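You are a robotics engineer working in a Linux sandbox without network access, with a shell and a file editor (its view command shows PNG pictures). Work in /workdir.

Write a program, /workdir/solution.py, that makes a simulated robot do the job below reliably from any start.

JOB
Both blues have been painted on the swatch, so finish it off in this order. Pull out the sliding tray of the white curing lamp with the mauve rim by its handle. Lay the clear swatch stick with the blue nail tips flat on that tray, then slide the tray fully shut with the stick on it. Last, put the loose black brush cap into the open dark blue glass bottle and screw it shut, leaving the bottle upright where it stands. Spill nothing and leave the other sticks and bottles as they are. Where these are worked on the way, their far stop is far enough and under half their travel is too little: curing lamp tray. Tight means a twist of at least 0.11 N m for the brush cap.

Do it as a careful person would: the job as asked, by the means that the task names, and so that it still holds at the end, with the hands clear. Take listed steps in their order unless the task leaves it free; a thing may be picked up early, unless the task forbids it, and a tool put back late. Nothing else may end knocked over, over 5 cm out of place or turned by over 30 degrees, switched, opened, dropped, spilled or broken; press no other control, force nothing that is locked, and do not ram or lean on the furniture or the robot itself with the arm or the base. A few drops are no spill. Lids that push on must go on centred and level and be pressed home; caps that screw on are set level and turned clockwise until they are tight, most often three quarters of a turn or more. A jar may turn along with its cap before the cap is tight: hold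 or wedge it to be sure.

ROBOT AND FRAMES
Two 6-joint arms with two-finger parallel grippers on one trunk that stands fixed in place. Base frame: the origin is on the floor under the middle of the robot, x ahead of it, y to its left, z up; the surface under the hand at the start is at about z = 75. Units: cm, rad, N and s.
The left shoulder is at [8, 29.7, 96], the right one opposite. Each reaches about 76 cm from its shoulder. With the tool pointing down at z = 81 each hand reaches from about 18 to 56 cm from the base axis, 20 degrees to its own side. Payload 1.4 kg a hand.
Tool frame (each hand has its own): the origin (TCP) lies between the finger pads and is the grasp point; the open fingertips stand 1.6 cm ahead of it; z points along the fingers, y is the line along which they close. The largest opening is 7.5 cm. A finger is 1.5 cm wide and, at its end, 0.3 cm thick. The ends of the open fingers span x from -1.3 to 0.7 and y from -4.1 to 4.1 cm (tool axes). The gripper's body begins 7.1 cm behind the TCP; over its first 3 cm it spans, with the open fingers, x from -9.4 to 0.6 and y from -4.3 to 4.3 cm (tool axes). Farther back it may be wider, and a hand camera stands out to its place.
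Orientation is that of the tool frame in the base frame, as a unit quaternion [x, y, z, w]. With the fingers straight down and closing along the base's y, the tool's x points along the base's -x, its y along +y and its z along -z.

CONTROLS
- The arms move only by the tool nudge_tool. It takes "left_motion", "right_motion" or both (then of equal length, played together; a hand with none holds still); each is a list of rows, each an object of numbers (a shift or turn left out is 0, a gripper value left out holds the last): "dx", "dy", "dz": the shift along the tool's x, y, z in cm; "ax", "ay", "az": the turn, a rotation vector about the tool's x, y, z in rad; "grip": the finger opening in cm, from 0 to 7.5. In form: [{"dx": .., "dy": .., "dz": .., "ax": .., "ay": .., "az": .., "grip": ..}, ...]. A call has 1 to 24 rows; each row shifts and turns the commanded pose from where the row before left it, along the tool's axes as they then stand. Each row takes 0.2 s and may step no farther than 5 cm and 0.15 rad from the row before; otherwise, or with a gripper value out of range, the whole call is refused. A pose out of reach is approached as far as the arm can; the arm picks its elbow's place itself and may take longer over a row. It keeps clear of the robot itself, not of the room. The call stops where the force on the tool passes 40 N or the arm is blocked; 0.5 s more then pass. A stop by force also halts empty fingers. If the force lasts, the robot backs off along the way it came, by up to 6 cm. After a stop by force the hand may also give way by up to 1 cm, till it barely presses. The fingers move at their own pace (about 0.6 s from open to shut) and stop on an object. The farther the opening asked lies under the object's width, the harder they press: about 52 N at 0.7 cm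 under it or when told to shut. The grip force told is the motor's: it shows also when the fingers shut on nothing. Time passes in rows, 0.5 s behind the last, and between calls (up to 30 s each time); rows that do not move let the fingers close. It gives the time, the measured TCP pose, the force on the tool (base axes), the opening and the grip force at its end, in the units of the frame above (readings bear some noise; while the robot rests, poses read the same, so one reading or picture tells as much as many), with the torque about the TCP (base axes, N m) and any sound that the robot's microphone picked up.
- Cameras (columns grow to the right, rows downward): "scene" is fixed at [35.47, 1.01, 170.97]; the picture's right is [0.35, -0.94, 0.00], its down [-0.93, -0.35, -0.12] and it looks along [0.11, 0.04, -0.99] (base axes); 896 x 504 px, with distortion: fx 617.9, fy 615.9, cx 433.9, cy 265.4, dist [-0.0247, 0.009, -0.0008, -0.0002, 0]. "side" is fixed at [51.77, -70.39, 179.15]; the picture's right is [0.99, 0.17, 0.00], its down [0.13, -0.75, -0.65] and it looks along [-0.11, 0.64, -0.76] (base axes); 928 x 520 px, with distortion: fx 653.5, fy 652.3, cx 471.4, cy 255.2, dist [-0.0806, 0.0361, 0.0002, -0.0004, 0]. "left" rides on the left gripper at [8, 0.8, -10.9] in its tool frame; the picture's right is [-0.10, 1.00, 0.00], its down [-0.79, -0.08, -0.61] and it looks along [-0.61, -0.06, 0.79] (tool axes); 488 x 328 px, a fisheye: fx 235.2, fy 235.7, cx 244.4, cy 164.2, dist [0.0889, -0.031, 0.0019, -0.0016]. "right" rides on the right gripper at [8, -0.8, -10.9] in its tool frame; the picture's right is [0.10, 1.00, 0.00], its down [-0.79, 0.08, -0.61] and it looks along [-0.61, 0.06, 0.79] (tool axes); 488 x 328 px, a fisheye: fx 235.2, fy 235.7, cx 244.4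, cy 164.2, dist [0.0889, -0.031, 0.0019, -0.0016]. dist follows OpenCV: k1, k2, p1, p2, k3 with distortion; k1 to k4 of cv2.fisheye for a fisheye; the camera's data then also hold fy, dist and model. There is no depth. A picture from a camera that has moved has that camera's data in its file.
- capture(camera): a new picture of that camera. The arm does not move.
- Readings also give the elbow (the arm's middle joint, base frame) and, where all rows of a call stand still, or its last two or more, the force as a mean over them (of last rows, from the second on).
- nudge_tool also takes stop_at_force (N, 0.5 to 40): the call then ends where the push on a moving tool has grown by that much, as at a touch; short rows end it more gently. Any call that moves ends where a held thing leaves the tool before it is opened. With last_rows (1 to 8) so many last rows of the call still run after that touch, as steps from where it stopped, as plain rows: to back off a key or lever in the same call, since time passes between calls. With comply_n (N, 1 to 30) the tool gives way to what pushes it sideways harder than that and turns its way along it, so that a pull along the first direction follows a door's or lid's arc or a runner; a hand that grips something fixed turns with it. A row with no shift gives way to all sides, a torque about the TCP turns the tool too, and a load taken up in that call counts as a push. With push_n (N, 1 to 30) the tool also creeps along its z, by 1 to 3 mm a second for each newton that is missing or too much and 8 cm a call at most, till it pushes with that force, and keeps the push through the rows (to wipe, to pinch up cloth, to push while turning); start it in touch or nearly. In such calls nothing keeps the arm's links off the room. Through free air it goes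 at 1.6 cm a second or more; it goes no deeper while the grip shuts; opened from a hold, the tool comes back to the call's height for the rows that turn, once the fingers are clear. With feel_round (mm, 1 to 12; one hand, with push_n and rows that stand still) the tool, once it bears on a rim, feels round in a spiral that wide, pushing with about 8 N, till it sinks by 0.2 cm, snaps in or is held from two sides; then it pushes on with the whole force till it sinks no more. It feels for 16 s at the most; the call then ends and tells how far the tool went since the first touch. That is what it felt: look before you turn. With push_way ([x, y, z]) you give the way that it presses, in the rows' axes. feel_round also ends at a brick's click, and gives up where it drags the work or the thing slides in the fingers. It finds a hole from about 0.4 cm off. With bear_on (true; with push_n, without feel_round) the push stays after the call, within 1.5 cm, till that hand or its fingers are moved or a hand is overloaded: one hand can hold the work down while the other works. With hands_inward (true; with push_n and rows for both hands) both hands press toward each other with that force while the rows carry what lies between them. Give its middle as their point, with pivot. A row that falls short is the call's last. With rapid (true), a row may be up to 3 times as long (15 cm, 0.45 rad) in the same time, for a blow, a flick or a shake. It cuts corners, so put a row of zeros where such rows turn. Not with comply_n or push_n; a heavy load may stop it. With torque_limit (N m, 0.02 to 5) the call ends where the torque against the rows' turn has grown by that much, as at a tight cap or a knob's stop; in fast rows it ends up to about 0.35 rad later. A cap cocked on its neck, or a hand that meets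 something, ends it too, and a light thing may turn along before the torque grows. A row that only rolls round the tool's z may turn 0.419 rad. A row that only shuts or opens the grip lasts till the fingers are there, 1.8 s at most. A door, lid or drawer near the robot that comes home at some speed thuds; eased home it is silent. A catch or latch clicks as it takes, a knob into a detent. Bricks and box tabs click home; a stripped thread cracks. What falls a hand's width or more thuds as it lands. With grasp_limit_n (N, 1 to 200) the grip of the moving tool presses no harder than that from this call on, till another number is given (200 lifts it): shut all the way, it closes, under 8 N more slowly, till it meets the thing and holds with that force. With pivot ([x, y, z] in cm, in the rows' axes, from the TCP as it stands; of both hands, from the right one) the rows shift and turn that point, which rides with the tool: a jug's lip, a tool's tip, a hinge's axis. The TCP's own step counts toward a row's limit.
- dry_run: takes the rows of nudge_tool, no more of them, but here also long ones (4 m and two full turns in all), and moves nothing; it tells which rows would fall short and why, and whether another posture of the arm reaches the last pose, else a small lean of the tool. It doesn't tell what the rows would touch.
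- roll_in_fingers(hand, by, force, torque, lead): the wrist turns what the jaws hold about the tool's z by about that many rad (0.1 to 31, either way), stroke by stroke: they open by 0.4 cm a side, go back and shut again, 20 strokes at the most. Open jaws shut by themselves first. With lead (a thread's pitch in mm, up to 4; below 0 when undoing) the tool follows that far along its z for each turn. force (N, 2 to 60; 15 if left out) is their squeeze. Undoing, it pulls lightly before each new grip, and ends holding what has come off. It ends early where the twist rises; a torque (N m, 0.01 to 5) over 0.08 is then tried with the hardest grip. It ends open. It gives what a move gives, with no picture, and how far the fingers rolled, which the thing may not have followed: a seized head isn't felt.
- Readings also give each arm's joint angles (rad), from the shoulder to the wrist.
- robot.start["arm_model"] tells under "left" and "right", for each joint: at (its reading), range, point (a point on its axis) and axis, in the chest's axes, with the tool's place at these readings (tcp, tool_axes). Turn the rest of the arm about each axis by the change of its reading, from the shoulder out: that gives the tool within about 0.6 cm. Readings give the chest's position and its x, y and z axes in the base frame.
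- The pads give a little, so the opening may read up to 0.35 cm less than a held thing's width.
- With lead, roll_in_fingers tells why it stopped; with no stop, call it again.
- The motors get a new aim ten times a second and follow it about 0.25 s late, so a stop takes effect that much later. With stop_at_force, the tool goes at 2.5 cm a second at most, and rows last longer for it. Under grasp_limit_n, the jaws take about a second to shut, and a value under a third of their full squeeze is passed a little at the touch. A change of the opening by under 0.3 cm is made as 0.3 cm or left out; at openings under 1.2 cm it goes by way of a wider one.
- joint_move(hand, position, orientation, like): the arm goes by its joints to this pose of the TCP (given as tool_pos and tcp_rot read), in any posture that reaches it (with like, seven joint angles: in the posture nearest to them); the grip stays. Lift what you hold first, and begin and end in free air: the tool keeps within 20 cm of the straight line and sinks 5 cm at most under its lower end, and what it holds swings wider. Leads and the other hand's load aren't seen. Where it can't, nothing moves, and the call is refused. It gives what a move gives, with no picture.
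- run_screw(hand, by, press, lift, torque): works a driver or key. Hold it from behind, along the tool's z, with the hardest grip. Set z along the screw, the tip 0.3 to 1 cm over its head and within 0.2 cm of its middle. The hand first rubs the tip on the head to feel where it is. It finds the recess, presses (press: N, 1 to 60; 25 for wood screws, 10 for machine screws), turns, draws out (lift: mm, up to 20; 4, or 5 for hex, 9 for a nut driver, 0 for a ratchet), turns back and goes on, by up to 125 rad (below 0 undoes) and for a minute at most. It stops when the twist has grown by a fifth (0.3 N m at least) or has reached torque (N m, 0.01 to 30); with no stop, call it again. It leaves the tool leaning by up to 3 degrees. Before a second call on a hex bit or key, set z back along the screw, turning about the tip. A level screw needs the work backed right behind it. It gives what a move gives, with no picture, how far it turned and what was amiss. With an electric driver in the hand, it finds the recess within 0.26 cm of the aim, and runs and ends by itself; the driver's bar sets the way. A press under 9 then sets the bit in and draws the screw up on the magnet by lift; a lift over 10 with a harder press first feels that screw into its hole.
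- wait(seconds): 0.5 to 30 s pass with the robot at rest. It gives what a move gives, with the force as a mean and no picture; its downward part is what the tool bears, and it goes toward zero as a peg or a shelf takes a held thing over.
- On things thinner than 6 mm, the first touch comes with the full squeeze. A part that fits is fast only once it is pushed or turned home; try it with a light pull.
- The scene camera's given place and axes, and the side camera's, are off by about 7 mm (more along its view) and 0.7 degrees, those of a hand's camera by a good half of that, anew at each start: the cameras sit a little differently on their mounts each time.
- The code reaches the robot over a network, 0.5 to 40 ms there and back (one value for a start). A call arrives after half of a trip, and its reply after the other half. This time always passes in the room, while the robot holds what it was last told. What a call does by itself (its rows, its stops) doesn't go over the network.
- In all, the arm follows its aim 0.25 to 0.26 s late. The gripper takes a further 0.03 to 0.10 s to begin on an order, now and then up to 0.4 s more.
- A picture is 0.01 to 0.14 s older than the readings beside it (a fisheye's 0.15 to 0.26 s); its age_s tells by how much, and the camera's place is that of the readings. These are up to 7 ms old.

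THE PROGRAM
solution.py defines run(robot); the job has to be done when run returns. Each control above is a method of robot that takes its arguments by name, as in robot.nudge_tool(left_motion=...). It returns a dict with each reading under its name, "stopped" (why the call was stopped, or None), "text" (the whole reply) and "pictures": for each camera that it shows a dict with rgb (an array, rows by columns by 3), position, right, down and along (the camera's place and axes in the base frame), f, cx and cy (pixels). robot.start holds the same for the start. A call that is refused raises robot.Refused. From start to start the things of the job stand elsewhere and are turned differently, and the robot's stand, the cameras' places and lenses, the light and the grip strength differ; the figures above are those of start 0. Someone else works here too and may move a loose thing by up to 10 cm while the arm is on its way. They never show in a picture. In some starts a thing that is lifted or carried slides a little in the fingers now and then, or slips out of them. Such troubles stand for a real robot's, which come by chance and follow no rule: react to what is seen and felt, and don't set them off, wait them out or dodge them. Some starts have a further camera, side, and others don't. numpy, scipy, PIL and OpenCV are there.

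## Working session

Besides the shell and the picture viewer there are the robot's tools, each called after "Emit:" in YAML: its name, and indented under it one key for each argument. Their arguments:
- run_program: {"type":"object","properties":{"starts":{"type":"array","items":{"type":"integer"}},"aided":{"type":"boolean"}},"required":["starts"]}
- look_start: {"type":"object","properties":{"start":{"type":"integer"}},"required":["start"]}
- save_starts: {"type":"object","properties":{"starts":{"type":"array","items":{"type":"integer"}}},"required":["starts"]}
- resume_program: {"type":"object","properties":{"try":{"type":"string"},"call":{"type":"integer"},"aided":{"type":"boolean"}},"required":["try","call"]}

Start 0 reads:
time: 0.0
left_tool_pos: [34.74, 25.12, 95.95]
left_tcp_rot: [0.006, 1.0, 0.004, 0.006]
left_force: [-0.5, -1.0, 0.0]
left_wrist_torque: [0.04, -0.02, 0.0]
left_opening: 7.52
left_grasp_force: 0.0
left_joint angles: [0.152, 0.232, 0.0, 1.646, 1.251, 1.58, 0.14]
left_elbow: [14.0, 28.8, 121.7]
right_tool_pos: [26.38, -7.37, 97.99]
right_tcp_rot: [0.0, 1.0, 0.0, 0.003]
right_force: [0.4, -0.6, -0.9]
right_wrist_torque: [0.02, 0.02, 0.02]
right_opening: 7.52
right_grasp_force: 0.0
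right_joint angles: [0.744, 0.237, 0.0, 1.559, 1.34, 1.576, 0.742]
right_elbow: [12.0, -24.4, 121.71]
chest position: [-0.01, -0.01, 95.99]
chest axes: [[1.0, -0.0002, 0.0], [0.0002, 1.0, 0.0], [0.0, 0.0, 1.0]]
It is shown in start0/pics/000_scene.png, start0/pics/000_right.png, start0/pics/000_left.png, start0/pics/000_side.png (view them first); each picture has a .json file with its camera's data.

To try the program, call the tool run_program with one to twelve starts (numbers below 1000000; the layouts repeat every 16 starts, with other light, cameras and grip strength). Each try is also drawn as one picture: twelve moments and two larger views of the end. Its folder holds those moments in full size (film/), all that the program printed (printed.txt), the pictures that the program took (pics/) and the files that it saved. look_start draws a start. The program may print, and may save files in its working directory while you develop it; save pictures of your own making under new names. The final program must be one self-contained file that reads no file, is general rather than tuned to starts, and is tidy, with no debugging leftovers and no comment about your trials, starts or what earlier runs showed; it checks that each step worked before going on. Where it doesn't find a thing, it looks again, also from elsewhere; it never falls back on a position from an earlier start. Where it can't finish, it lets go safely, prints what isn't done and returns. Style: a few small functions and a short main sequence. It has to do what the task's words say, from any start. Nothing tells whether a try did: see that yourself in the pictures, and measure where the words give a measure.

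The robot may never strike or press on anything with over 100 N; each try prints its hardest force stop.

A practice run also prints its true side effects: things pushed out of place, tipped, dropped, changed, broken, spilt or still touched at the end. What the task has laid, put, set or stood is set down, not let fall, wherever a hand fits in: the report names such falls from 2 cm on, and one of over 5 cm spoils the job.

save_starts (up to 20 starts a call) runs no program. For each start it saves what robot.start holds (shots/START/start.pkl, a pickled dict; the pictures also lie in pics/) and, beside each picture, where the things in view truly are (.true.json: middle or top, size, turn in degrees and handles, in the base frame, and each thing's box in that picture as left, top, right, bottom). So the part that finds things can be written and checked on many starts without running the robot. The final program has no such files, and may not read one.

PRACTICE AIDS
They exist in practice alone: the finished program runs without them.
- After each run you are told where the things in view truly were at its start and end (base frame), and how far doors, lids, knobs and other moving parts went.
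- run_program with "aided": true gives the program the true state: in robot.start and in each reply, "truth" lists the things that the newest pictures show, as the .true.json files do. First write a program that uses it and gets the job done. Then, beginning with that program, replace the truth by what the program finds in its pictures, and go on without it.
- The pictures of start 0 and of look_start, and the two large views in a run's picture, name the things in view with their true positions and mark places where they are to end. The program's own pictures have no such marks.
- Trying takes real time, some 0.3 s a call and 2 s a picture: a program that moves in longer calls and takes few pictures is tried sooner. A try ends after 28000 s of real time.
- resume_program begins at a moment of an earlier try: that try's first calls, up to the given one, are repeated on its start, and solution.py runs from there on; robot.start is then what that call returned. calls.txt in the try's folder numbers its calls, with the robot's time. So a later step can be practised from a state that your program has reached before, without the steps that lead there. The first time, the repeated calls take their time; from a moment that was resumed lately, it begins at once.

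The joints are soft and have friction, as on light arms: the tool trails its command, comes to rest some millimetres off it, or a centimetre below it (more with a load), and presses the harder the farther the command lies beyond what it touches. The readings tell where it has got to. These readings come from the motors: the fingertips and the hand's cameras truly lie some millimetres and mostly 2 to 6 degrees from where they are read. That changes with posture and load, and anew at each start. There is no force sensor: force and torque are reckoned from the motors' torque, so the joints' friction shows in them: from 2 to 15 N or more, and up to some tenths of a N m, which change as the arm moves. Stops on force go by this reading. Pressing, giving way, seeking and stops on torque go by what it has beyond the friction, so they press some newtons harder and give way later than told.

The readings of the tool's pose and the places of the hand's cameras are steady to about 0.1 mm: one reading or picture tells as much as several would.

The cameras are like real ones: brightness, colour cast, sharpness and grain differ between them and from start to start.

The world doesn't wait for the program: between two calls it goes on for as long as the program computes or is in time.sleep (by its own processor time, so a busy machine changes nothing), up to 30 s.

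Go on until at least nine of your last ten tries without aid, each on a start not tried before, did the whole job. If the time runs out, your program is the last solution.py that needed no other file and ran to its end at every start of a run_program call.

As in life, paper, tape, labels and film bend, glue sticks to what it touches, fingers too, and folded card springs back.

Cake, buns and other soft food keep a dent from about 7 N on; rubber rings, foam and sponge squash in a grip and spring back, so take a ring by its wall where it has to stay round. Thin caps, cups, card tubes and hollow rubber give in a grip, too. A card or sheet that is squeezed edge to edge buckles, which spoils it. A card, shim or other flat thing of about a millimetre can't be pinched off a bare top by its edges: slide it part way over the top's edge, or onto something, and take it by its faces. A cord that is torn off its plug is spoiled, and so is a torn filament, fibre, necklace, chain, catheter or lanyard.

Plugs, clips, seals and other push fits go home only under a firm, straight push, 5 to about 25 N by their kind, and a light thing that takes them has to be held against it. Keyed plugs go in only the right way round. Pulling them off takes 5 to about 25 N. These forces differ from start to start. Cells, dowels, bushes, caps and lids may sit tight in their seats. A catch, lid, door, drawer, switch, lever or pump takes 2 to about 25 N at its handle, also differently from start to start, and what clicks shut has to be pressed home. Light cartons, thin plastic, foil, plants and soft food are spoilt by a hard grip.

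```bash
cd /workdir; ls -laR . | head -50; cat start0/pics/*.json; nproc; python3 -V; pip list 2>/dev/null
```

```text
.:
total 16
drwxr-xr-x  4 agent agent 4096 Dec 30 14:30 .
drwxr-xr-x 22 root  root  4096 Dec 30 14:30 ..
drwxr-xr-x  2 agent agent 4096 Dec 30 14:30 pics
drwxr-xr-x  3 agent agent 4096 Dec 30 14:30 start0

./pics:
total 8
drwxr-xr-x 2 agent agent 4096 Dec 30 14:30 .
drwxr-xr-x 4 agent agent 4096 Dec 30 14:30 ..

./start0:
total 12
drwxr-xr-x 3 agent agent 4096 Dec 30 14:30 .
drwxr-xr-x 4 agent agent 4096 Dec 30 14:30 ..
drwxr-xr-x 2 agent agent 4096 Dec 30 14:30 pics

./start0/pics:
total 1860
drwxr-xr-x 2 agent agent   4096 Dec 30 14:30 .
drwxr-xr-x 3 agent agent   4096 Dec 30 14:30 ..
-rw-r--r-- 1 agent agent    270 Jan  1  1970 000_left.json
-rw-r--r-- 1 agent agent 209906 Jan  1  1970 000_left.png
-rw-r--r-- 1 agent agent    272 Jan  1  1970 000_right.json
-rw-r--r-- 1 agent agent 259879 Jan  1  1970 000_right.png
-rw-r--r-- 1 agent agent    273 Jan  1  1970 000_scene.json
-rw-r--r-- 1 agent agent 649949 Jan  1  1970 000_scene.png
-rw-r--r-- 1 agent agent    274 Jan  1  1970 000_side.json
-rw-r--r-- 1 agent agent 751235 Jan  1  1970 000_side.png
{"position": [26.62, 25.91, 106.79], "right": [0.1098, 0.9939, 0.0068], "down": [0.7779, -0.0902, 0.622], "along": [0.6188, -0.063, -0.783], "f": 235.2, "cx": 244.4, "cy": 164.2, "fy": 235.7, "dist": [0.0889, -0.031, 0.0019, -0.0016], "model": "fisheye", "age_s": 0.188}{"position": [18.27, -8.2, 108.88], "right": [-0.0975, 0.9953, -0.0007], "down": [0.7823, 0.0771, 0.6181], "along": [0.6152, 0.0596, -0.7862], "f": 235.2, "cx": 244.4, "cy": 164.2, "fy": 235.7, "dist": [0.0889, -0.031, 0.0019, -0.0016], "model": "fisheye", "age_s": 0.191}{"position": [35.47, 1.01, 170.97], "right": [0.3528, -0.9357, 0.0], "down":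 [-0.9292, -0.3503, -0.1178], "along": [0.1103, 0.0416, -0.993], "f": 617.9, "cx": 433.9, "cy": 265.4, "fy": 615.9, "dist": [-0.0247, 0.009, -0.0008, -0.0002, 0], "model": "radial", "age_s": 0.031}{"position": [51.77, -70.39, 179.15], "right": [0.9855, 0.1697, 0.0], "down": [0.1297, -0.753, -0.6451], "along": [-0.1095, 0.6357, -0.7641], "f": 653.5, "cx": 471.4, "cy": 255.2, "fy": 652.3, "dist": [-0.0806, 0.0361, 0.0002, -0.0004, 0], "model": "radial", "age_s": 0.017}2
Python 3.13.15
```

View /workdir/start0/pics/000_scene.png

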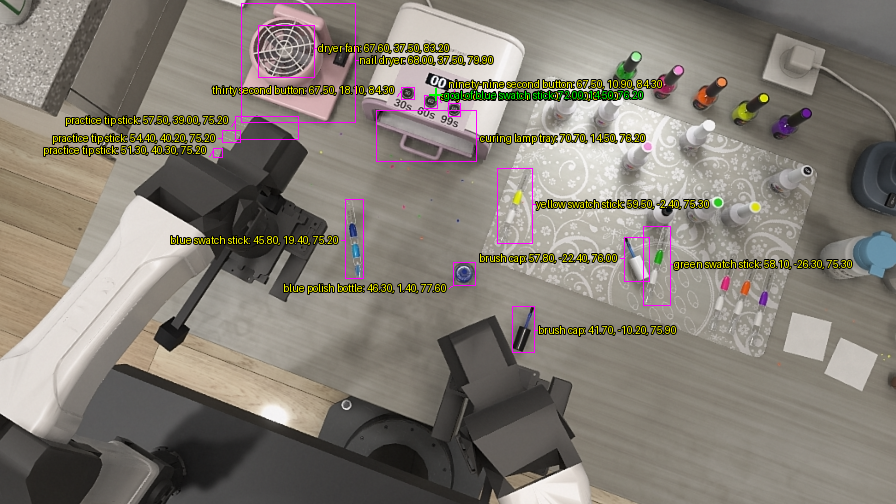

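View /workdir/start0/pics/000_side.png

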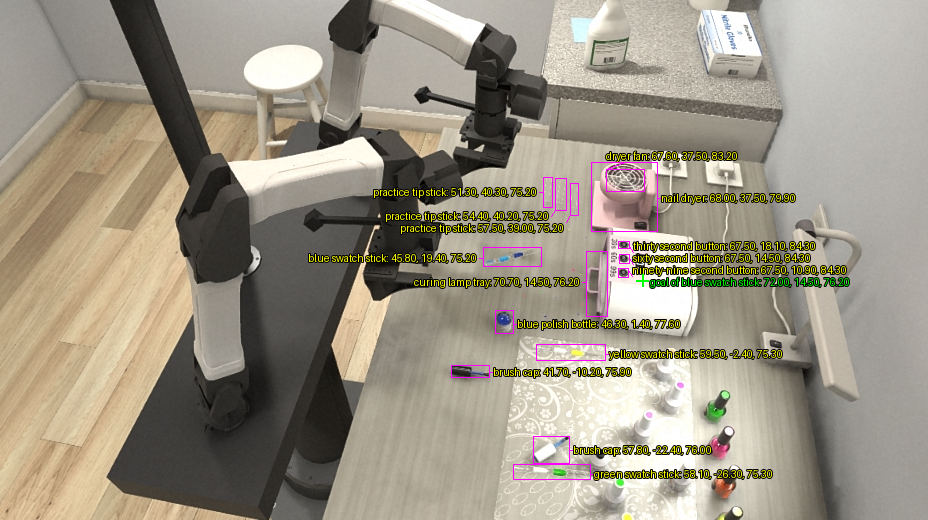

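View /workdir/start0/pics/000_left.png

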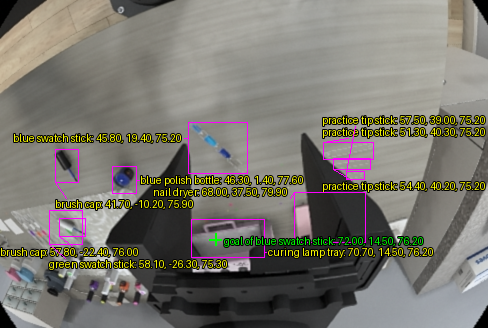

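View /workdir/start0/pics/000_right.png

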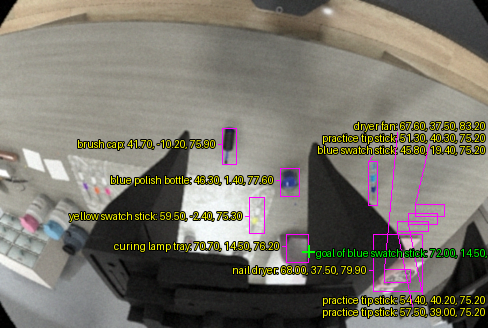

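Emit:
save_starts:
  starts: [0,1,2,3,4,5,6,7,8,9,10,11,12,13,14,15]

```text
shots/0: start.pkl, pics/000_scene.true.json, pics/000_right.true.json, pics/000_left.true.json, pics/000_side.true.json
shots/1: start.pkl, pics/000_scene.true.json, pics/000_right.true.json, pics/000_left.true.json, pics/000_side.true.json
shots/2: start.pkl, pics/000_scene.true.json, pics/000_right.true.json, pics/000_left.true.json, pics/000_side.true.json
shots/3: start.pkl, pics/000_scene.true.json, pics/000_right.true.json, pics/000_left.true.json, pics/000_side.true.json
shots/4: start.pkl, pics/000_scene.true.json, pics/000_right.true.json, pics/000_left.true.json, pics/000_side.true.json
shots/5: start.pkl, pics/000_scene.true.json, pics/000_right.true.json, pics/000_left.true.json, pics/000_side.true.json
shots/6: start.pkl, pics/000_scene.true.json, pics/000_right.true.json, pics/000_left.true.json, pics/000_side.true.json
shots/7: start.pkl, pics/000_scene.true.json, pics/000_right.true.json, pics/000_left.true.json, pics/000_side.true.json
shots/8: start.pkl, pics/000_scene.true.json, pics/000_right.true.json, pics/000_left.true.json, pics/000_side.true.json
shots/9: start.pkl, pics/000_scene.true.json, pics/000_right.true.json, pics/000_left.true.json, pics/000_side.true.json
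shots/10: start.pkl, pics/000_scene.true.json, pics/000_right.true.json, pics/000_left.true.json, pics/000_side.true.json
shots/11: start.pkl, pics/000_scene.true.json, pics/000_right.true.json, pics/000_left.true.json, pics/000_side.true.json
shots/12: start.pkl, pics/000_scene.true.json, pics/000_right.true.json, pics/000_left.true.json, pics/000_side.true.json
shots/13: start.pkl, pics/000_scene.true.json, pics/000_right.true.json, pics/000_left.true.json, pics/000_side.true.json
shots/14: start.pkl, pics/000_scene.true.json, pics/000_right.true.json, pics/000_left.true.json, pics/000_side.true.json
shots/15: start.pkl, pics/000_scene.true.json, pics/000_right.true.json, pics/000_left.true.json, pics/000_side.true.json
```

```bash
cd /workdir; ls shots/0 shots/0/pics; cat shots/0/pics/000_scene.true.json; echo; python3 -c "
import pickle,numpy as np
d=pickle.load(open('shots/0/start.pkl','rb'))
for k,v in d.items():
    if k=='pictures':
        for c,p in v.items(): print(c,{a:(b.shape if hasattr(b,'shape') else b) for a,b in p.items()})
    else: print(k,repr(v))
"; python3 -c "
import cv2,scipy,numpy,PIL;print(cv2.__version__,scipy.__version__,numpy.__version__,PIL.__version__)"; python3 -c "import matplotlib; print(matplotlib.__version__)"; python3 -c "import torch"; python3 -c "import sklearn"; free -g; which gcc g++ cc
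```

```text
shots/0:
pics
start.pkl

shots/0/pics:
000_left.json
000_left.png
000_left.true.json
000_right.json
000_right.png
000_right.true.json
000_scene.json
000_scene.png
000_scene.true.json
000_side.json
000_side.png
000_side.true.json
{"time_s": 0.0, "things": [{"name": "curing lamp tray", "centre": [70.7, 14.5, 76.2], "handles": [[61.8, 14.5, 76.5]], "moves": "slides", "axis": [-1.0, 0.0, 0.0], "now": 0.0, "shut_open": [0.0, 12.5], "box": [376, 110, 476, 161]}, {"name": "blue swatch stick", "centre": [45.8, 19.4, 75.2], "size": [12.6, 1.2, 0.4], "yaw": -151.0, "tilt": 0, "foot_top_z": [75.0, 75.4], "box": [345, 199, 363, 278]}, {"name": "curing lamp bed", "top": [72.0, 14.5, 76.2], "size": [15.0, 14.4], "yaw": -90.0}, {"name": "blue polish bottle", "centre": [46.3, 1.4, 77.6], "size": [3.3, 3.3, 5.2], "yaw": -166.0, "tilt": 0, "foot_top_z": [75.0, 80.2], "box": [453, 262, 475, 285]}, {"name": "brush cap", "centre": [41.7, -10.2, 75.9], "size": [1.9, 1.9, 7.0], "yaw": -90.0, "tilt": 91, "foot_top_z": [74.7, 77.1], "box": [512, 306, 534, 352]}, {"name": "practice tip stick", "centre": [51.3, 40.3, 75.2], "size": [10.6, 1.2, 0.4], "yaw": -90.0, "tilt": 0, "foot_top_z": [75.0, 75.4], "box": [213, 148, 222, 157]}, {"name": "practice tip stick", "centre": [54.4, 40.2, 75.2], "size": [10.6, 1.2, 0.4], "yaw": -92.0, "tilt": 0, "foot_top_z": [75.0, 75.4], "box": [222, 130, 240, 142]}, {"name": "practice tip stick", "centre": [57.5, 39.0, 75.2], "size": [10.6, 1.2, 0.4], "yaw": -89.0, "tilt": 0, "foot_top_z": [75.0, 75.4], "box": [235, 116, 298, 139]}, {"name": "thirty second button", "centre": [67.5, 18.1, 84.3], "handles": [[67.5, 18.1, 84.5]], "moves": "slides", "axis": [0.0, 0.0, -1.0], "now": -0.0, "shut_open": [0.0, 0.2], "box": [401, 87, 414, 99]}, {"name": "sixty second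 button", "centre": [67.5, 14.5, 84.3], "handles": [[67.5, 14.5, 84.5]], "moves": "slides", "axis": [0.0, 0.0, -1.0], "now": -0.0, "shut_open": [0.0, 0.2], "box": [424, 95, 437, 108]}, {"name": "dryer fan", "centre": [67.6, 37.5, 83.2], "moves": "turns", "axis": [0.0, 0.0, 1.0], "pivot": [67.6, 37.5, 83.2], "now": -0.0, "shut_open": [0.0, 360.0], "box": [258, 25, 314, 77]}, {"name": "ninety-nine second button", "centre": [67.5, 10.9, 84.3], "handles": [[67.5, 10.9, 84.5]], "moves": "slides", "axis": [0.0, 0.0, -1.0], "now": -0.0, "shut_open": [0.0, 0.2], "box": [448, 103, 460, 116]}, {"name": "yellow swatch stick", "centre": [59.5, -2.4, 75.3], "size": [12.6, 1.2, 0.4], "yaw": 179.0, "tilt": 0, "foot_top_z": [75.1, 75.5], "box": [497, 168, 532, 243]}, {"name": "nail dryer", "centre": [68.0, 37.5, 79.9], "size": [15.0, 12.5, 9.8], "yaw": -90.0, "tilt": 0, "foot_top_z": [75.0, 84.8], "box": [241, 3, 355, 122]}, {"name": "brush cap", "centre": [57.8, -22.4, 76.0], "size": [1.9, 1.9, 7.0], "yaw": -47.0, "tilt": 91, "foot_top_z": [74.8, 77.3], "box": [624, 237, 649, 281]}, {"name": "green swatch stick", "centre": [58.1, -26.3, 75.3], "size": [12.6, 1.2, 0.4], "yaw": -177.0, "tilt": 0, "foot_top_z": [75.1, 75.5], "box": [643, 226, 670, 305]}]}
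stopped None
text 'time: 0.0\nleft_tool_pos: [34.74, 25.12, 95.95]\nleft_tcp_rot: [0.006, 1.0, 0.004, 0.006]\nleft_force: [-0.5, -1.0, 0.0]\nleft_wrist_torque: [0.04, -0.02, 0.0]\nleft_opening: 7.52\nleft_grasp_force: 0.0\nleft_joint angles: [0.152, 0.232, 0.0, 1.646, 1.251, 1.58, 0.14]\nleft_elbow: [14.0, 28.8, 121.7]\nright_tool_pos: [26.38, -7.37, 97.99]\nright_tcp_rot: [0.0, 1.0, 0.0, 0.003]\nright_force: [0.4, -0.6, -0.9]\nright_wrist_torque: [0.02, 0.02, 0.02]\nright_opening: 7.52\nright_grasp_force: 0.0\nright_joint angles: [0.744, 0.237, 0.0, 1.559, 1.34, 1.576, 0.742]\nright_elbow: [12.0, -24.4, 121.71]\nchest position: [-0.01, -0.01, 95.99]\nchest axes: [[1.0, -0.0002, 0.0], [0.0002, 1.0, 0.0], [0.0, 0.0, 1.0]]'
time 0.0
left_tool_pos [34.74, 25.12, 95.95]
left_tcp_rot [0.006, 1.0, 0.004, 0.006]
left_force [-0.5, -1.0, 0.0]
left_wrist_torque [0.04, -0.02, 0.0]
left_opening 7.52
left_grasp_force 0.0
left_joint angles [0.152, 0.232, 0.0, 1.646, 1.251, 1.58, 0.14]
left_elbow [14.0, 28.8, 121.7]
right_tool_pos [26.38, -7.37, 97.99]
right_tcp_rot [0.0, 1.0, 0.0, 0.003]
right_force [0.4, -0.6, -0.9]
right_wrist_torque [0.02, 0.02, 0.02]
right_opening 7.52
right_grasp_force 0.0
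right_joint angles [0.744, 0.237, 0.0, 1.559, 1.34, 1.576, 0.742]
right_elbow [12.0, -24.4, 121.71]
chest position [-0.01, -0.01, 95.99]
chest axes [[1.0, -0.0002, 0.0], [0.0002, 1.0, 0.0], [0.0, 0.0, 1.0]]
scene {'position': (3,), 'right': (3,), 'down': (3,), 'along': (3,), 'f': 617.9, 'cx': 433.9, 'cy': 265.4, 'fy': 615.9, 'dist': (5,), 'model': 'radial', 'age_s': 0.031, 'rgb': (504, 896, 3)}
right {'position': (3,), 'right': (3,), 'down': (3,), 'along': (3,), 'f': 235.2, 'cx': 244.4, 'cy': 164.2, 'fy': 235.7, 'dist': (4,), 'model': 'fisheye', 'age_s': 0.191, 'rgb': (328, 488, 3)}
left {'position': (3,), 'right': (3,), 'down': (3,), 'along': (3,), 'f': 235.2, 'cx': 244.4, 'cy': 164.2, 'fy': 235.7, 'dist': (4,), 'model': 'fisheye', 'age_s': 0.188, 'rgb': (328, 488, 3)}
side {'position': (3,), 'right': (3,), 'down': (3,), 'along': (3,), 'f': 653.5, 'cx': 471.4, 'cy': 255.2, 'fy': 652.3, 'dist': (5,), 'model': 'radial', 'age_s': 0.017, 'rgb': (520, 928, 3)}
arm_model {'left': {'at': [0.15184, 0.23126, 0.0, 1.64654, 1.25192, 1.57865, 0.14032], 'range': [[-2.58309, 3.01942], [-1.53589, 2.05949], [0.0, 0.0], [0.03491, 3.05433], [-1.53589, 1.53589], [0.03491, 3.10669], [-2.05949, 2.05949]], 'point': [[6.0, 30.0, -4.09], [7.98, 29.69, 0.0], [7.98, 29.69, 0.0], [13.96, 28.78, 25.7], [38.84, 24.97, 24.01], [42.83, 24.36, 16.66], [38.97, 24.98, 13.08]], 'axis': [[0.0, 0.0, -1.0], [0.1513, 0.9885, 0.0], [0.0, 0.0, 0.0], [0.1513, 0.9885, 0.0], [0.1513, 0.9885, 0.0], [0.9884, -0.1513, 0.0119], [-0.0129, -0.006, 0.9999]], 'slides': [False, False, False, False, False, False, False], 'tcp': [34.74, 25.11, -0.07], 'tool_axes': [[-0.9999, 0.0116, -0.0129], [0.0115, 0.9999, 0.0061], [0.0129, 0.006, -0.9999]]}, 'right': {'at': [0.74264, 0.23736, 0.0, 1.55875, 1.33954, 1.57533, 0.74194], 'range':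 [[-2.58309, 3.01942], [-1.53589, 2.05949], [0.0, 0.0], [0.03491, 3.05433], [-1.53589, 1.53589], [0.03491, 3.10669], [-2.05949, 2.05949]], 'point': [[6.0, -30.0, -4.09], [7.47, -28.65, 0.0], [7.47, -28.65, 0.0], [12.05, -24.45, 25.66], [30.62, -7.39, 26.03], [33.57, -4.69, 18.65], [30.68, -7.36, 15.1]], 'axis': [[0.0, 0.0, 1.0], [-0.6763, 0.7366, 0.0], [0.0, 0.0, 0.0], [-0.6763, 0.7366, 0.0], [-0.6763, 0.7366, 0.0], [-0.7366, -0.6763, -0.0057], [0.0073, 0.0005, -1.0]], 'slides': [False, False, False, False, False, False, False], 'tcp': [26.38, -7.36, 1.97], 'tool_axes': [[-1.0, -0.0008, -0.0073], [-0.0008, 1.0, 0.0005], [0.0073, 0.0005, -1.0]]}}
4.12.0 1.16.1 2.3.5 12.3.0
               total        used        free      shared  buff/cache   available
Mem:               3           0           3           0           0           3
Swap:              0           0           0Traceback (most recent call last):
  File "<string>", line 1, in <module>
    import matplotlib; print(matplotlib.__version__)
    ^^^^^^^^^^^^^^^^^
ModuleNotFoundError: No module named 'matplotlib'
Traceback (most recent call last):
  File "<string>", line 1, in <module>
    import torch
ModuleNotFoundError: No module named 'torch'
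Traceback (most recent call last):
  File "<string>", line 1, in <module>
    import sklearn
ModuleNotFoundError: No module named 'sklearn'
which: no gcc in (/usr/local/sbin:/usr/local/bin:/usr/sbin:/usr/bin:/sbin:/bin)
which: no g++ in (/usr/local/sbin:/usr/local/bin:/usr/sbin:/usr/bin:/sbin:/bin)
which: no cc in (/usr/local/sbin:/usr/local/bin:/usr/sbin:/usr/bin:/sbin:/bin)
```

```bash
cd /workdir; cat > truth.py <<'E'
import json,glob,pickle,numpy as np
def truth(s):
    T={}
    for f in sorted(glob.glob(f'/workdir/shots/{s}/pics/*.true.json')):
        for t in json.load(open(f))['things']:
            key=(t['name'],tuple(t.get('centre',t.get('top'))))
            T.setdefault(key,t)
    return list(T.values())
def start(s): return pickle.load(open(f'/workdir/shots/{s}/start.pkl','rb'))
E
python3 -c "
from truth import *
for s in range(16):
    d=start(s)
    print('==',s,d['left_tool_pos'],d['right_tool_pos'],list(d['pictures']),d['chest position'], np.round(d['pictures']['scene']['position']), d['pictures']['scene']['rgb'].shape,d['pictures']['left']['rgb'].shape)
    for t in truth(s):
        if any(k in t['name'] for k in ['lamp','blue','cap']):
            print('   ',{k:v for k,v in t.items() if k not in('box','moves','now')})
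    print('   others:',[(t['name'],t['centre'][:2]) for t in truth(s) if not any(k in t['name'] for k in ['lamp','blue','cap','button','fan','practice'])])
"
python3 -c "
from truth import *
import cv2
for k in range(4):
    ims=[cv2.resize(start(s)['pictures']['scene']['rgb'],(896,504)) for s in range(4*k,4*k+4)]
    cv2.imwrite(f'/tmp/m{k}.png',np.vstack([np.hstack(ims[:2]),np.hstack(ims[2:])])[...,::-1])
"
```

```text
== 0 [34.74, 25.12, 95.95] [26.38, -7.37, 97.99] ['scene', 'right', 'left', 'side'] [-0.01, -0.01, 95.99] [ 35.   1. 171.] (504, 896, 3) (328, 488, 3)
    {'name': 'curing lamp tray', 'centre': [70.7, 14.5, 76.2], 'handles': [[61.8, 14.5, 76.5]], 'axis': [-1.0, 0.0, 0.0], 'shut_open': [0.0, 12.5]}
    {'name': 'blue swatch stick', 'centre': [45.8, 19.4, 75.2], 'size': [12.6, 1.2, 0.4], 'yaw': -151.0, 'tilt': 0, 'foot_top_z': [75.0, 75.4]}
    {'name': 'curing lamp bed', 'top': [72.0, 14.5, 76.2], 'size': [15.0, 14.4], 'yaw': -90.0}
    {'name': 'blue polish bottle', 'centre': [46.3, 1.4, 77.6], 'size': [3.3, 3.3, 5.2], 'yaw': -166.0, 'tilt': 0, 'foot_top_z': [75.0, 80.2]}
    {'name': 'brush cap', 'centre': [41.7, -10.2, 75.9], 'size': [1.9, 1.9, 7.0], 'yaw': -90.0, 'tilt': 91, 'foot_top_z': [74.7, 77.1]}
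    {'name': 'brush cap', 'centre': [57.8, -22.4, 76.0], 'size': [1.9, 1.9, 7.0], 'yaw': -47.0, 'tilt': 91, 'foot_top_z': [74.8, 77.3]}
   others: [('yellow swatch stick', [59.5, -2.4]), ('nail dryer', [68.0, 37.5]), ('green swatch stick', [58.1, -26.3])]
== 1 [32.08, 9.69, 95.9] [30.32, -13.69, 100.76] ['scene', 'right', 'left', 'side'] [0.02, -0.03, 96.0] [ 69.  -5. 169.] (504, 896, 3) (328, 488, 3)
    {'name': 'curing lamp tray', 'centre': [70.7, 4.5, 76.2], 'handles': [[61.8, 4.5, 76.5]], 'axis': [-1.0, 0.0, 0.0], 'shut_open': [0.0, 12.5]}
    {'name': 'blue swatch stick', 'centre': [30.8, 6.5, 75.2], 'size': [12.6, 1.2, 0.4], 'yaw': -102.0, 'tilt': 0, 'foot_top_z': [75.0, 75.4]}
    {'name': 'curing lamp bed', 'top': [72.0, 4.5, 76.2], 'size': [15.0, 14.4], 'yaw': -90.0}
    {'name': 'blue polish bottle', 'centre': [32.0, -10.4, 77.6], 'size': [3.3, 3.3, 5.2], 'yaw': -91.0, 'tilt': 0, 'foot_top_z': [75.0, 80.2]}
    {'name': 'brush cap', 'centre': [41.7, -20.2, 75.9], 'size': [1.9, 1.9, 7.0], 'yaw': -90.0, 'tilt': 91, 'foot_top_z': [74.7, 77.1]}
    {'name': 'brush cap', 'centre': [57.8, -32.4, 76.0], 'size': [1.9, 1.9, 7.0], 'yaw': -47.0, 'tilt': 91, 'foot_top_z': [74.8, 77.3]}
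   others: [('yellow swatch stick', [59.5, -12.4]), ('green swatch stick', [58.1, -36.3]), ('nail dryer', [68.0, 27.5])]
== 2 [25.97, 46.72, 95.95] [31.67, -10.59, 95.92] ['scene', 'right', 'left', 'side'] [-0.01, -0.01, 96.03] [ 50.  48. 174.] (504, 896, 3) (328, 488, 3)
    {'name': 'curing lamp tray', 'centre': [70.7, 9.5, 76.2], 'handles': [[61.8, 9.5, 76.5]], 'axis': [-1.0, 0.0, 0.0], 'shut_open': [0.0, 12.5]}
    {'name': 'blue swatch stick', 'centre': [32.1, 6.1, 75.2], 'size': [12.6, 1.2, 0.4], 'yaw': -165.0, 'tilt': 0, 'foot_top_z': [75.0, 75.4]}
    {'name': 'blue polish bottle', 'centre': [43.3, -6.2, 77.6], 'size': [3.3, 3.3, 5.2], 'yaw': 44.0, 'tilt': 0, 'foot_top_z': [75.0, 80.2]}
    {'name': 'brush cap', 'centre': [41.7, -15.2, 75.9], 'size': [1.9, 1.9, 7.0], 'yaw': -90.0, 'tilt': 91, 'foot_top_z': [74.7, 77.1]}
    {'name': 'brush cap', 'centre': [57.8, -27.4, 76.0], 'size': [1.9, 1.9, 7.0], 'yaw': -47.0, 'tilt': 91, 'foot_top_z': [74.8, 77.3]}
    {'name': 'blue gel bottle', 'centre': [65.4, -28.9, 77.7], 'size': [3.3, 3.3, 5.2], 'yaw': -4.0, 'tilt': 0, 'foot_top_z': [75.1, 80.4]}
   others: [('yellow swatch stick', [59.5, -7.4]), ('green swatch stick', [58.1, -31.3]), ('spray bottle', [61.6, 72.0]), ('flowered work mat', [65.8, -28.0])]
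== 3 [35.16, 17.81, 95.98] [31.31, -11.08, 95.95] ['scene', 'right', 'left', 'side'] [-0.01, 0.0, 96.01] [ 65.  25. 209.] (504, 896, 3) (328, 488, 3)
    {'name': 'curing lamp tray', 'centre': [70.7, 14.5, 76.2], 'handles': [[61.8, 14.5, 76.5]], 'axis': [-1.0, 0.0, 0.0], 'shut_open': [0.0, 12.5]}
    {'name': 'blue swatch stick', 'centre': [35.1, 25.3, 75.2], 'size': [12.6, 1.2, 0.4], 'yaw': -42.0, 'tilt': 0, 'foot_top_z': [75.0, 75.4]}
    {'name': 'curing lamp bed', 'top': [72.0, 14.5, 76.2], 'size': [15.0, 14.4], 'yaw': -90.0}
    {'name': 'blue polish bottle', 'centre': [39.4, -16.6, 77.6], 'size': [3.3, 3.3, 5.2], 'yaw': -28.0, 'tilt': 0, 'foot_top_z': [75.0, 80.2]}
    {'name': 'brush cap', 'centre': [41.7, -10.2, 75.9], 'size': [1.9, 1.9, 7.0], 'yaw': -90.0, 'tilt': 91, 'foot_top_z': [74.7, 77.1]}
    {'name': 'brush cap', 'centre': [57.8, -22.4, 76.0], 'size': [1.9, 1.9, 7.0], 'yaw': -47.0, 'tilt': 91, 'foot_top_z': [74.8, 77.3]}
    {'name': 'blue gel bottle', 'centre': [65.4, -23.9, 77.7], 'size': [3.3, 3.3, 5.2], 'yaw': -4.0, 'tilt': 0, 'foot_top_z': [75.1, 80.4]}
   others: [('yellow swatch stick', [59.5, -2.4]), ('green swatch stick', [58.1, -26.3])]
== 4 [30.8, 12.72, 95.99] [31.72, -9.98, 95.89] ['scene', 'right', 'left', 'side'] [0.0, -0.01, 96.0] [ 25.  -9. 171.] (504, 896, 3) (328, 488, 3)
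    {'name': 'curing lamp tray', 'centre': [70.7, 9.5, 76.2], 'handles': [[61.8, 9.5, 76.5]], 'axis': [-1.0, 0.0, 0.0], 'shut_open': [0.0, 12.5]}
    {'name': 'blue swatch stick', 'centre': [34.0, 10.5, 75.2], 'size': [12.6, 1.2, 0.4], 'yaw': 149.0, 'tilt': 0, 'foot_top_z': [75.0, 75.4]}
    {'name': 'curing lamp bed', 'top': [72.0, 9.5, 76.2], 'size': [15.0, 14.4], 'yaw': -90.0}
    {'name': 'blue polish bottle', 'centre': [31.8, -7.5, 77.6], 'size': [3.3, 3.3, 5.2], 'yaw': 12.0, 'tilt': 0, 'foot_top_z': [75.0, 80.2]}
    {'name': 'brush cap', 'centre': [41.7, -15.2, 75.9], 'size': [1.9, 1.9, 7.0], 'yaw': -90.0, 'tilt': 91, 'foot_top_z': [74.7, 77.1]}
    {'name': 'brush cap', 'centre': [57.8, -27.4, 76.0], 'size': [1.9, 1.9, 7.0], 'yaw': -47.0, 'tilt': 91, 'foot_top_z': [74.8, 77.3]}
    {'name': 'blue gel bottle', 'centre': [65.4, -28.9, 77.7], 'size': [3.3, 3.3, 5.2], 'yaw': -4.0, 'tilt': 0, 'foot_top_z': [75.1, 80.4]}
   others: [('yellow swatch stick', [59.5, -7.4]), ('green swatch stick', [58.1, -31.3])]
== 5 [31.13, 12.0, 98.97] [29.96, -14.52, 101.53] ['scene', 'right', 'left', 'side'] [-0.01, 0.02, 96.0] [ 61. -26. 168.] (504, 896, 3) (328, 488, 3)
    {'name': 'curing lamp tray', 'centre': [70.7, 4.5, 76.2], 'handles': [[61.8, 4.5, 76.5]], 'axis': [-1.0, 0.0, 0.0], 'shut_open': [0.0, 12.5]}
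    {'name': 'blue swatch stick', 'centre': [28.2, 13.2, 75.2], 'size': [12.6, 1.2, 0.4], 'yaw': 93.0, 'tilt': 0, 'foot_top_z': [75.0, 75.4]}
    {'name': 'curing lamp bed', 'top': [72.0, 4.5, 76.2], 'size': [15.0, 14.4], 'yaw': -90.0}
    {'name': 'blue polish bottle', 'centre': [31.5, -14.3, 77.6], 'size': [3.3, 3.3, 5.2], 'yaw': -42.0, 'tilt': 0, 'foot_top_z': [75.0, 80.2]}
    {'name': 'brush cap', 'centre': [41.7, -20.2, 75.9], 'size': [1.9, 1.9, 7.0], 'yaw': -90.0, 'tilt': 91, 'foot_top_z': [74.7, 77.1]}
    {'name': 'brush cap', 'centre': [57.8, -32.4, 76.0], 'size': [1.9, 1.9, 7.0], 'yaw': -47.0, 'tilt': 91, 'foot_top_z': [74.8, 77.3]}
   others: [('yellow swatch stick', [59.5, -12.4]), ('green swatch stick', [58.1, -36.3]), ('nail dryer', [68.0, 27.5])]
== 6 [36.43, 21.3, 95.91] [26.06, -7.71, 99.85] ['scene', 'right', 'left', 'side'] [-0.01, -0.02, 96.0] [ 66.  26. 166.] (504, 896, 3) (328, 488, 3)
    {'name': 'curing lamp tray', 'centre': [70.7, 14.5, 76.2], 'handles': [[61.8, 14.5, 76.5]], 'axis': [-1.0, 0.0, 0.0], 'shut_open': [0.0, 12.5]}
    {'name': 'blue swatch stick', 'centre': [35.9, 24.7, 75.2], 'size': [12.6, 1.2, 0.4], 'yaw': 13.0, 'tilt': 0, 'foot_top_z': [75.0, 75.4]}
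    {'name': 'curing lamp bed', 'top': [72.0, 14.5, 76.2], 'size': [15.0, 14.4], 'yaw': -90.0}
    {'name': 'blue polish bottle', 'centre': [39.3, -1.8, 77.6], 'size': [3.3, 3.3, 5.2], 'yaw': -28.0, 'tilt': 0, 'foot_top_z': [75.0, 80.2]}
    {'name': 'brush cap', 'centre': [41.7, -10.2, 75.9], 'size': [1.9, 1.9, 7.0], 'yaw': -90.0, 'tilt': 91, 'foot_top_z': [74.7, 77.1]}
    {'name': 'gel curing lamp', 'centre': [73.0, 14.5, 79.6], 'size': [20.4, 17.0, 9.2], 'yaw': -90.0, 'tilt': 0, 'foot_top_z': [75.0, 84.2]}
    {'name': 'brush cap', 'centre': [57.8, -22.4, 76.0], 'size': [1.9, 1.9, 7.0], 'yaw': -47.0, 'tilt': 91, 'foot_top_z': [74.8, 77.3]}
   others: [('yellow swatch stick', [59.5, -2.4]), ('nail dryer', [68.0, 37.5])]
== 7 [31.64, 53.35, 95.98] [25.66, -9.14, 101.02] ['scene', 'right', 'left', 'side'] [0.0, -0.0, 96.01] [ 54.  45. 176.] (504, 896, 3) (328, 488, 3)
    {'name': 'curing lamp tray', 'centre': [70.7, 9.5, 76.2], 'handles': [[61.8, 9.5, 76.5]], 'axis': [-1.0, 0.0, 0.0], 'shut_open': [0.0, 12.5]}
    {'name': 'blue swatch stick', 'centre': [38.2, 20.4, 75.2], 'size': [12.6, 1.2, 0.4], 'yaw': -88.0, 'tilt': 0, 'foot_top_z': [75.0, 75.4]}
    {'name': 'curing lamp bed', 'top': [72.0, 9.5, 76.2], 'size': [15.0, 14.4], 'yaw': -90.0}
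    {'name': 'blue polish bottle', 'centre': [36.6, -9.5, 77.6], 'size': [3.3, 3.3, 5.2], 'yaw': 46.0, 'tilt': 0, 'foot_top_z': [75.0, 80.2]}
    {'name': 'brush cap', 'centre': [41.7, -15.2, 75.9], 'size': [1.9, 1.9, 7.0], 'yaw': -90.0, 'tilt': 91, 'foot_top_z': [74.7, 77.1]}
    {'name': 'brush cap', 'centre': [57.8, -27.4, 76.0], 'size': [1.9, 1.9, 7.0], 'yaw': -47.0, 'tilt': 91, 'foot_top_z': [74.8, 77.3]}
   others: [('spray bottle', [61.6, 72.0]), ('spray bottle trigger', [65.1, 73.2]), ('yellow swatch stick', [59.5, -7.4]), ('microfibre cloth', [59.0, 87.8])]
== 8 [29.47, 15.46, 102.04] [32.04, -9.59, 95.96] ['scene', 'right', 'left', 'side'] [0.0, -0.01, 95.99] [ 30.   7. 176.] (504, 896, 3) (328, 488, 3)
    {'name': 'curing lamp tray', 'centre': [65.7, 9.5, 76.2], 'handles': [[56.8, 9.5, 76.5]], 'axis': [-1.0, 0.0, 0.0], 'shut_open': [0.0, 12.5]}
    {'name': 'blue swatch stick', 'centre': [25.8, 4.0, 75.2], 'size': [12.6, 1.2, 0.4], 'yaw': -41.0, 'tilt': 0, 'foot_top_z': [75.0, 75.4]}
    {'name': 'curing lamp bed', 'top': [67.0, 9.5, 76.2], 'size': [15.0, 14.4], 'yaw': -90.0}
    {'name': 'blue polish bottle', 'centre': [32.8, -10.2, 77.6], 'size': [3.3, 3.3, 5.2], 'yaw': -151.0, 'tilt': 0, 'foot_top_z': [75.0, 80.2]}
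    {'name': 'brush cap', 'centre': [36.7, -15.2, 75.9], 'size': [1.9, 1.9, 7.0], 'yaw': -90.0, 'tilt': 91, 'foot_top_z': [74.7, 77.1]}
    {'name': 'brush cap', 'centre': [52.8, -27.4, 76.0], 'size': [1.9, 1.9, 7.0], 'yaw': -47.0, 'tilt': 91, 'foot_top_z': [74.8, 77.3]}
    {'name': 'blue gel bottle', 'centre': [60.4, -28.9, 77.7], 'size': [3.3, 3.3, 5.2], 'yaw': -4.0, 'tilt': 0, 'foot_top_z': [75.1, 80.4]}
   others: [('yellow swatch stick', [54.5, -7.4]), ('green swatch stick', [53.1, -31.3]), ('flowered work mat', [60.8, -28.0])]
== 9 [29.51, 15.37, 102.21] [26.39, -7.49, 99.67] ['scene', 'right', 'left', 'side'] [0.0, -0.01, 96.01] [ 58.  -2. 175.] (504, 896, 3) (328, 488, 3)
    {'name': 'curing lamp tray', 'centre': [65.7, 9.5, 76.2], 'handles': [[56.8, 9.5, 76.5]], 'axis': [-1.0, 0.0, 0.0], 'shut_open': [0.0, 12.5]}
    {'name': 'blue swatch stick', 'centre': [23.9, 11.5, 75.2], 'size': [12.6, 1.2, 0.4], 'yaw': 34.0, 'tilt': 0, 'foot_top_z': [75.0, 75.4]}
    {'name': 'blue polish bottle', 'centre': [35.9, -10.5, 77.6], 'size': [3.3, 3.3, 5.2], 'yaw': -10.0, 'tilt': 0, 'foot_top_z': [75.0, 80.2]}
    {'name': 'brush cap', 'centre': [36.7, -15.2, 75.9], 'size': [1.9, 1.9, 7.0], 'yaw': -90.0, 'tilt': 91, 'foot_top_z': [74.7, 77.1]}
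    {'name': 'brush cap', 'centre': [52.8, -27.4, 76.0], 'size': [1.9, 1.9, 7.0], 'yaw': -47.0, 'tilt': 91, 'foot_top_z': [74.8, 77.3]}
    {'name': 'blue gel bottle', 'centre': [60.4, -28.9, 77.7], 'size': [3.3, 3.3, 5.2], 'yaw': -4.0, 'tilt': 0, 'foot_top_z': [75.1, 80.4]}
   others: [('yellow swatch stick', [54.5, -7.4]), ('green swatch stick', [53.1, -31.3]), ('nail dryer', [63.0, 32.5])]
== 10 [30.37, 14.15, 95.91] [34.36, -19.44, 95.91] ['scene', 'right', 'left', 'side'] [-0.0, -0.01, 96.01] [ 64.  -2. 168.] (504, 896, 3) (328, 488, 3)
    {'name': 'curing lamp tray', 'centre': [70.7, 4.5, 76.2], 'handles': [[61.8, 4.5, 76.5]], 'axis': [-1.0, 0.0, 0.0], 'shut_open': [0.0, 12.5]}
    {'name': 'blue swatch stick', 'centre': [47.0, 8.5, 75.2], 'size': [12.6, 1.2, 0.4], 'yaw': -5.0, 'tilt': 0, 'foot_top_z': [75.0, 75.4]}
    {'name': 'curing lamp bed', 'top': [72.0, 4.5, 76.2], 'size': [15.0, 14.4], 'yaw': -90.0}
    {'name': 'blue polish bottle', 'centre': [38.9, -9.5, 77.6], 'size': [3.3, 3.3, 5.2], 'yaw': -126.0, 'tilt': 0, 'foot_top_z': [75.0, 80.2]}
    {'name': 'brush cap', 'centre': [41.7, -20.2, 75.9], 'size': [1.9, 1.9, 7.0], 'yaw': -90.0, 'tilt': 91, 'foot_top_z': [74.7, 77.1]}
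    {'name': 'brush cap', 'centre': [57.8, -32.4, 76.0], 'size': [1.9, 1.9, 7.0], 'yaw': -47.0, 'tilt': 91, 'foot_top_z': [74.8, 77.3]}
    {'name': 'blue gel bottle', 'centre': [65.4, -33.9, 77.7], 'size': [3.3, 3.3, 5.2], 'yaw': -4.0, 'tilt': 0, 'foot_top_z': [75.1, 80.4]}
   others: [('yellow swatch stick', [59.5, -12.4]), ('green swatch stick', [58.1, -36.3]), ('flowered work mat', [65.8, -33.0])]
== 11 [28.3, 43.04, 95.6] [31.39, -23.65, 100.24] ['scene', 'right', 'left', 'side'] [0.01, -0.02, 96.01] [ 49.  14. 181.] (504, 896, 3) (328, 488, 3)
    {'name': 'curing lamp tray', 'centre': [65.7, 4.5, 76.2], 'handles': [[56.8, 4.5, 76.5]], 'axis': [-1.0, 0.0, 0.0], 'shut_open': [0.0, 12.5]}
    {'name': 'blue swatch stick', 'centre': [38.9, 11.0, 75.2], 'size': [12.6, 1.2, 0.4], 'yaw': 16.0, 'tilt': 0, 'foot_top_z': [75.0, 75.4]}
    {'name': 'blue polish bottle', 'centre': [30.9, -24.7, 77.6], 'size': [3.3, 3.3, 5.2], 'yaw': -100.0, 'tilt': 0, 'foot_top_z': [75.0, 80.2]}
    {'name': 'brush cap', 'centre': [36.7, -20.2, 75.9], 'size': [1.9, 1.9, 7.0], 'yaw': -90.0, 'tilt': 91, 'foot_top_z': [74.7, 77.1]}
    {'name': 'brush cap', 'centre': [52.8, -32.4, 76.0], 'size': [1.9, 1.9, 7.0], 'yaw': -47.0, 'tilt': 91, 'foot_top_z': [74.8, 77.3]}
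    {'name': 'blue gel bottle', 'centre': [60.4, -33.9, 77.7], 'size': [3.3, 3.3, 5.2], 'yaw': -4.0, 'tilt': 0, 'foot_top_z': [75.1, 80.4]}
    {'name': 'brush cap', 'centre': [63.1, -39.6, 79.3], 'size': [1.9, 1.9, 7.0], 'yaw': -117.0, 'tilt': 0, 'foot_top_z': [75.8, 82.8]}
   others: [('green swatch stick', [53.1, -36.3]), ('yellow swatch stick', [54.5, -12.4]), ('spray bottle', [56.6, 67.0]), ('flowered work mat', [60.8, -33.0]), ('pink swatch stick', [52.8, -47.2])]
== 12 [28.71, 16.93, 99.82] [31.24, -11.4, 95.88] ['scene', 'right', 'left', 'side'] [0.01, -0.02, 96.0] [ 49.   9. 171.] (504, 896, 3) (328, 488, 3)
    {'name': 'curing lamp tray', 'centre': [70.7, 9.5, 76.2], 'handles': [[61.8, 9.5, 76.5]], 'axis': [-1.0, 0.0, 0.0], 'shut_open': [0.0, 12.5]}
    {'name': 'blue swatch stick', 'centre': [46.4, 11.6, 75.2], 'size': [12.6, 1.2, 0.4], 'yaw': 104.0, 'tilt': 0, 'foot_top_z': [75.0, 75.4]}
    {'name': 'curing lamp bed', 'top': [72.0, 9.5, 76.2], 'size': [15.0, 14.4], 'yaw': -90.0}
    {'name': 'blue polish bottle', 'centre': [35.9, -4.1, 77.6], 'size': [3.3, 3.3, 5.2], 'yaw': -83.0, 'tilt': 0, 'foot_top_z': [75.0, 80.2]}
    {'name': 'brush cap', 'centre': [41.7, -15.2, 75.9], 'size': [1.9, 1.9, 7.0], 'yaw': -90.0, 'tilt': 91, 'foot_top_z': [74.7, 77.1]}
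    {'name': 'brush cap', 'centre': [57.8, -27.4, 76.0], 'size': [1.9, 1.9, 7.0], 'yaw': -47.0, 'tilt': 91, 'foot_top_z': [74.8, 77.3]}
    {'name': 'blue gel bottle', 'centre': [65.4, -28.9, 77.7], 'size': [3.3, 3.3, 5.2], 'yaw': -4.0, 'tilt': 0, 'foot_top_z': [75.1, 80.4]}
   others: [('yellow swatch stick', [59.5, -7.4]), ('green swatch stick', [58.1, -31.3]), ('flowered work mat', [65.8, -28.0])]
== 13 [30.01, 14.36, 98.42] [30.29, -13.84, 95.92] ['scene', 'right', 'left', 'side'] [0.01, -0.01, 95.99] [ 64.  -1. 212.] (504, 896, 3) (328, 488, 3)
    {'name': 'curing lamp tray', 'centre': [70.7, 9.5, 76.2], 'handles': [[61.8, 9.5, 76.5]], 'axis': [-1.0, 0.0, 0.0], 'shut_open': [0.0, 12.5]}
    {'name': 'blue swatch stick', 'centre': [44.6, 18.4, 75.2], 'size': [12.6, 1.2, 0.4], 'yaw': 121.0, 'tilt': 0, 'foot_top_z': [75.0, 75.4]}
    {'name': 'curing lamp bed', 'top': [72.0, 9.5, 76.2], 'size': [15.0, 14.4], 'yaw': -90.0}
    {'name': 'blue polish bottle', 'centre': [37.5, -18.3, 77.6], 'size': [3.3, 3.3, 5.2], 'yaw': 55.0, 'tilt': 0, 'foot_top_z': [75.0, 80.2]}
    {'name': 'brush cap', 'centre': [41.7, -15.2, 75.9], 'size': [1.9, 1.9, 7.0], 'yaw': -90.0, 'tilt': 91, 'foot_top_z': [74.7, 77.1]}
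    {'name': 'brush cap', 'centre': [57.8, -27.4, 76.0], 'size': [1.9, 1.9, 7.0], 'yaw': -47.0, 'tilt': 91, 'foot_top_z': [74.8, 77.3]}
    {'name': 'blue gel bottle', 'centre': [65.4, -28.9, 77.7], 'size': [3.3, 3.3, 5.2], 'yaw': -4.0, 'tilt': 0, 'foot_top_z': [75.1, 80.4]}
   others: [('yellow swatch stick', [59.5, -7.4]), ('green swatch stick', [58.1, -31.3]), ('flowered work mat', [65.8, -28.0])]
== 14 [35.2, 17.82, 95.94] [26.42, -6.48, 97.98] ['scene', 'right', 'left', 'side'] [-0.01, -0.01, 96.02] [ 31.  10. 169.] (504, 896, 3) (328, 488, 3)
    {'name': 'curing lamp tray', 'centre': [70.7, 9.5, 76.2], 'handles': [[61.8, 9.5, 76.5]], 'axis': [-1.0, 0.0, 0.0], 'shut_open': [0.0, 12.5]}
    {'name': 'blue swatch stick', 'centre': [27.3, 14.4, 75.2], 'size': [12.6, 1.2, 0.4], 'yaw': 125.0, 'tilt': 0, 'foot_top_z': [75.0, 75.4]}
    {'name': 'curing lamp bed', 'top': [72.0, 9.5, 76.2], 'size': [15.0, 14.4], 'yaw': -90.0}
    {'name': 'blue polish bottle', 'centre': [40.8, -3.5, 77.6], 'size': [3.3, 3.3, 5.2], 'yaw': 19.0, 'tilt': 0, 'foot_top_z': [75.0, 80.2]}
    {'name': 'brush cap', 'centre': [41.7, -15.2, 75.9], 'size': [1.9, 1.9, 7.0], 'yaw': -90.0, 'tilt': 91, 'foot_top_z': [74.7, 77.1]}
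    {'name': 'gel curing lamp', 'centre': [73.0, 9.5, 79.6], 'size': [20.4, 17.0, 9.2], 'yaw': -90.0, 'tilt': 0, 'foot_top_z': [75.0, 84.2]}
   others: [('yellow swatch stick', [59.5, -7.4]), ('nail dryer', [68.0, 32.5]), ('dryer switch', [72.4, 26.7])]
== 15 [29.86, 14.75, 98.65] [30.52, -13.09, 101.23] ['scene', 'right', 'left', 'side'] [0.0, 0.01, 95.99] [ 39. -17. 170.] (504, 896, 3) (328, 488, 3)
    {'name': 'curing lamp tray', 'centre': [65.7, 9.5, 76.2], 'handles': [[56.8, 9.5, 76.5]], 'axis': [-1.0, 0.0, 0.0], 'shut_open': [0.0, 12.5]}
    {'name': 'blue swatch stick', 'centre': [39.5, 5.4, 75.2], 'size': [12.6, 1.2, 0.4], 'yaw': 152.0, 'tilt': 0, 'foot_top_z': [75.0, 75.4]}
    {'name': 'curing lamp bed', 'top': [67.0, 9.5, 76.2], 'size': [15.0, 14.4], 'yaw': -90.0}
    {'name': 'blue polish bottle', 'centre': [42.4, -20.7, 77.6], 'size': [3.3, 3.3, 5.2], 'yaw': -96.0, 'tilt': 0, 'foot_top_z': [75.0, 80.2]}
    {'name': 'brush cap', 'centre': [36.7, -15.2, 75.9], 'size': [1.9, 1.9, 7.0], 'yaw': -90.0, 'tilt': 91, 'foot_top_z': [74.7, 77.1]}
    {'name': 'brush cap', 'centre': [52.8, -27.4, 76.0], 'size': [1.9, 1.9, 7.0], 'yaw': -47.0, 'tilt': 91, 'foot_top_z': [74.8, 77.3]}
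    {'name': 'blue gel bottle', 'centre': [60.4, -28.9, 77.7], 'size': [3.3, 3.3, 5.2], 'yaw': -4.0, 'tilt': 0, 'foot_top_z': [75.1, 80.4]}
   others: [('yellow swatch stick', [54.5, -7.4]), ('green swatch stick', [53.1, -31.3])]
```

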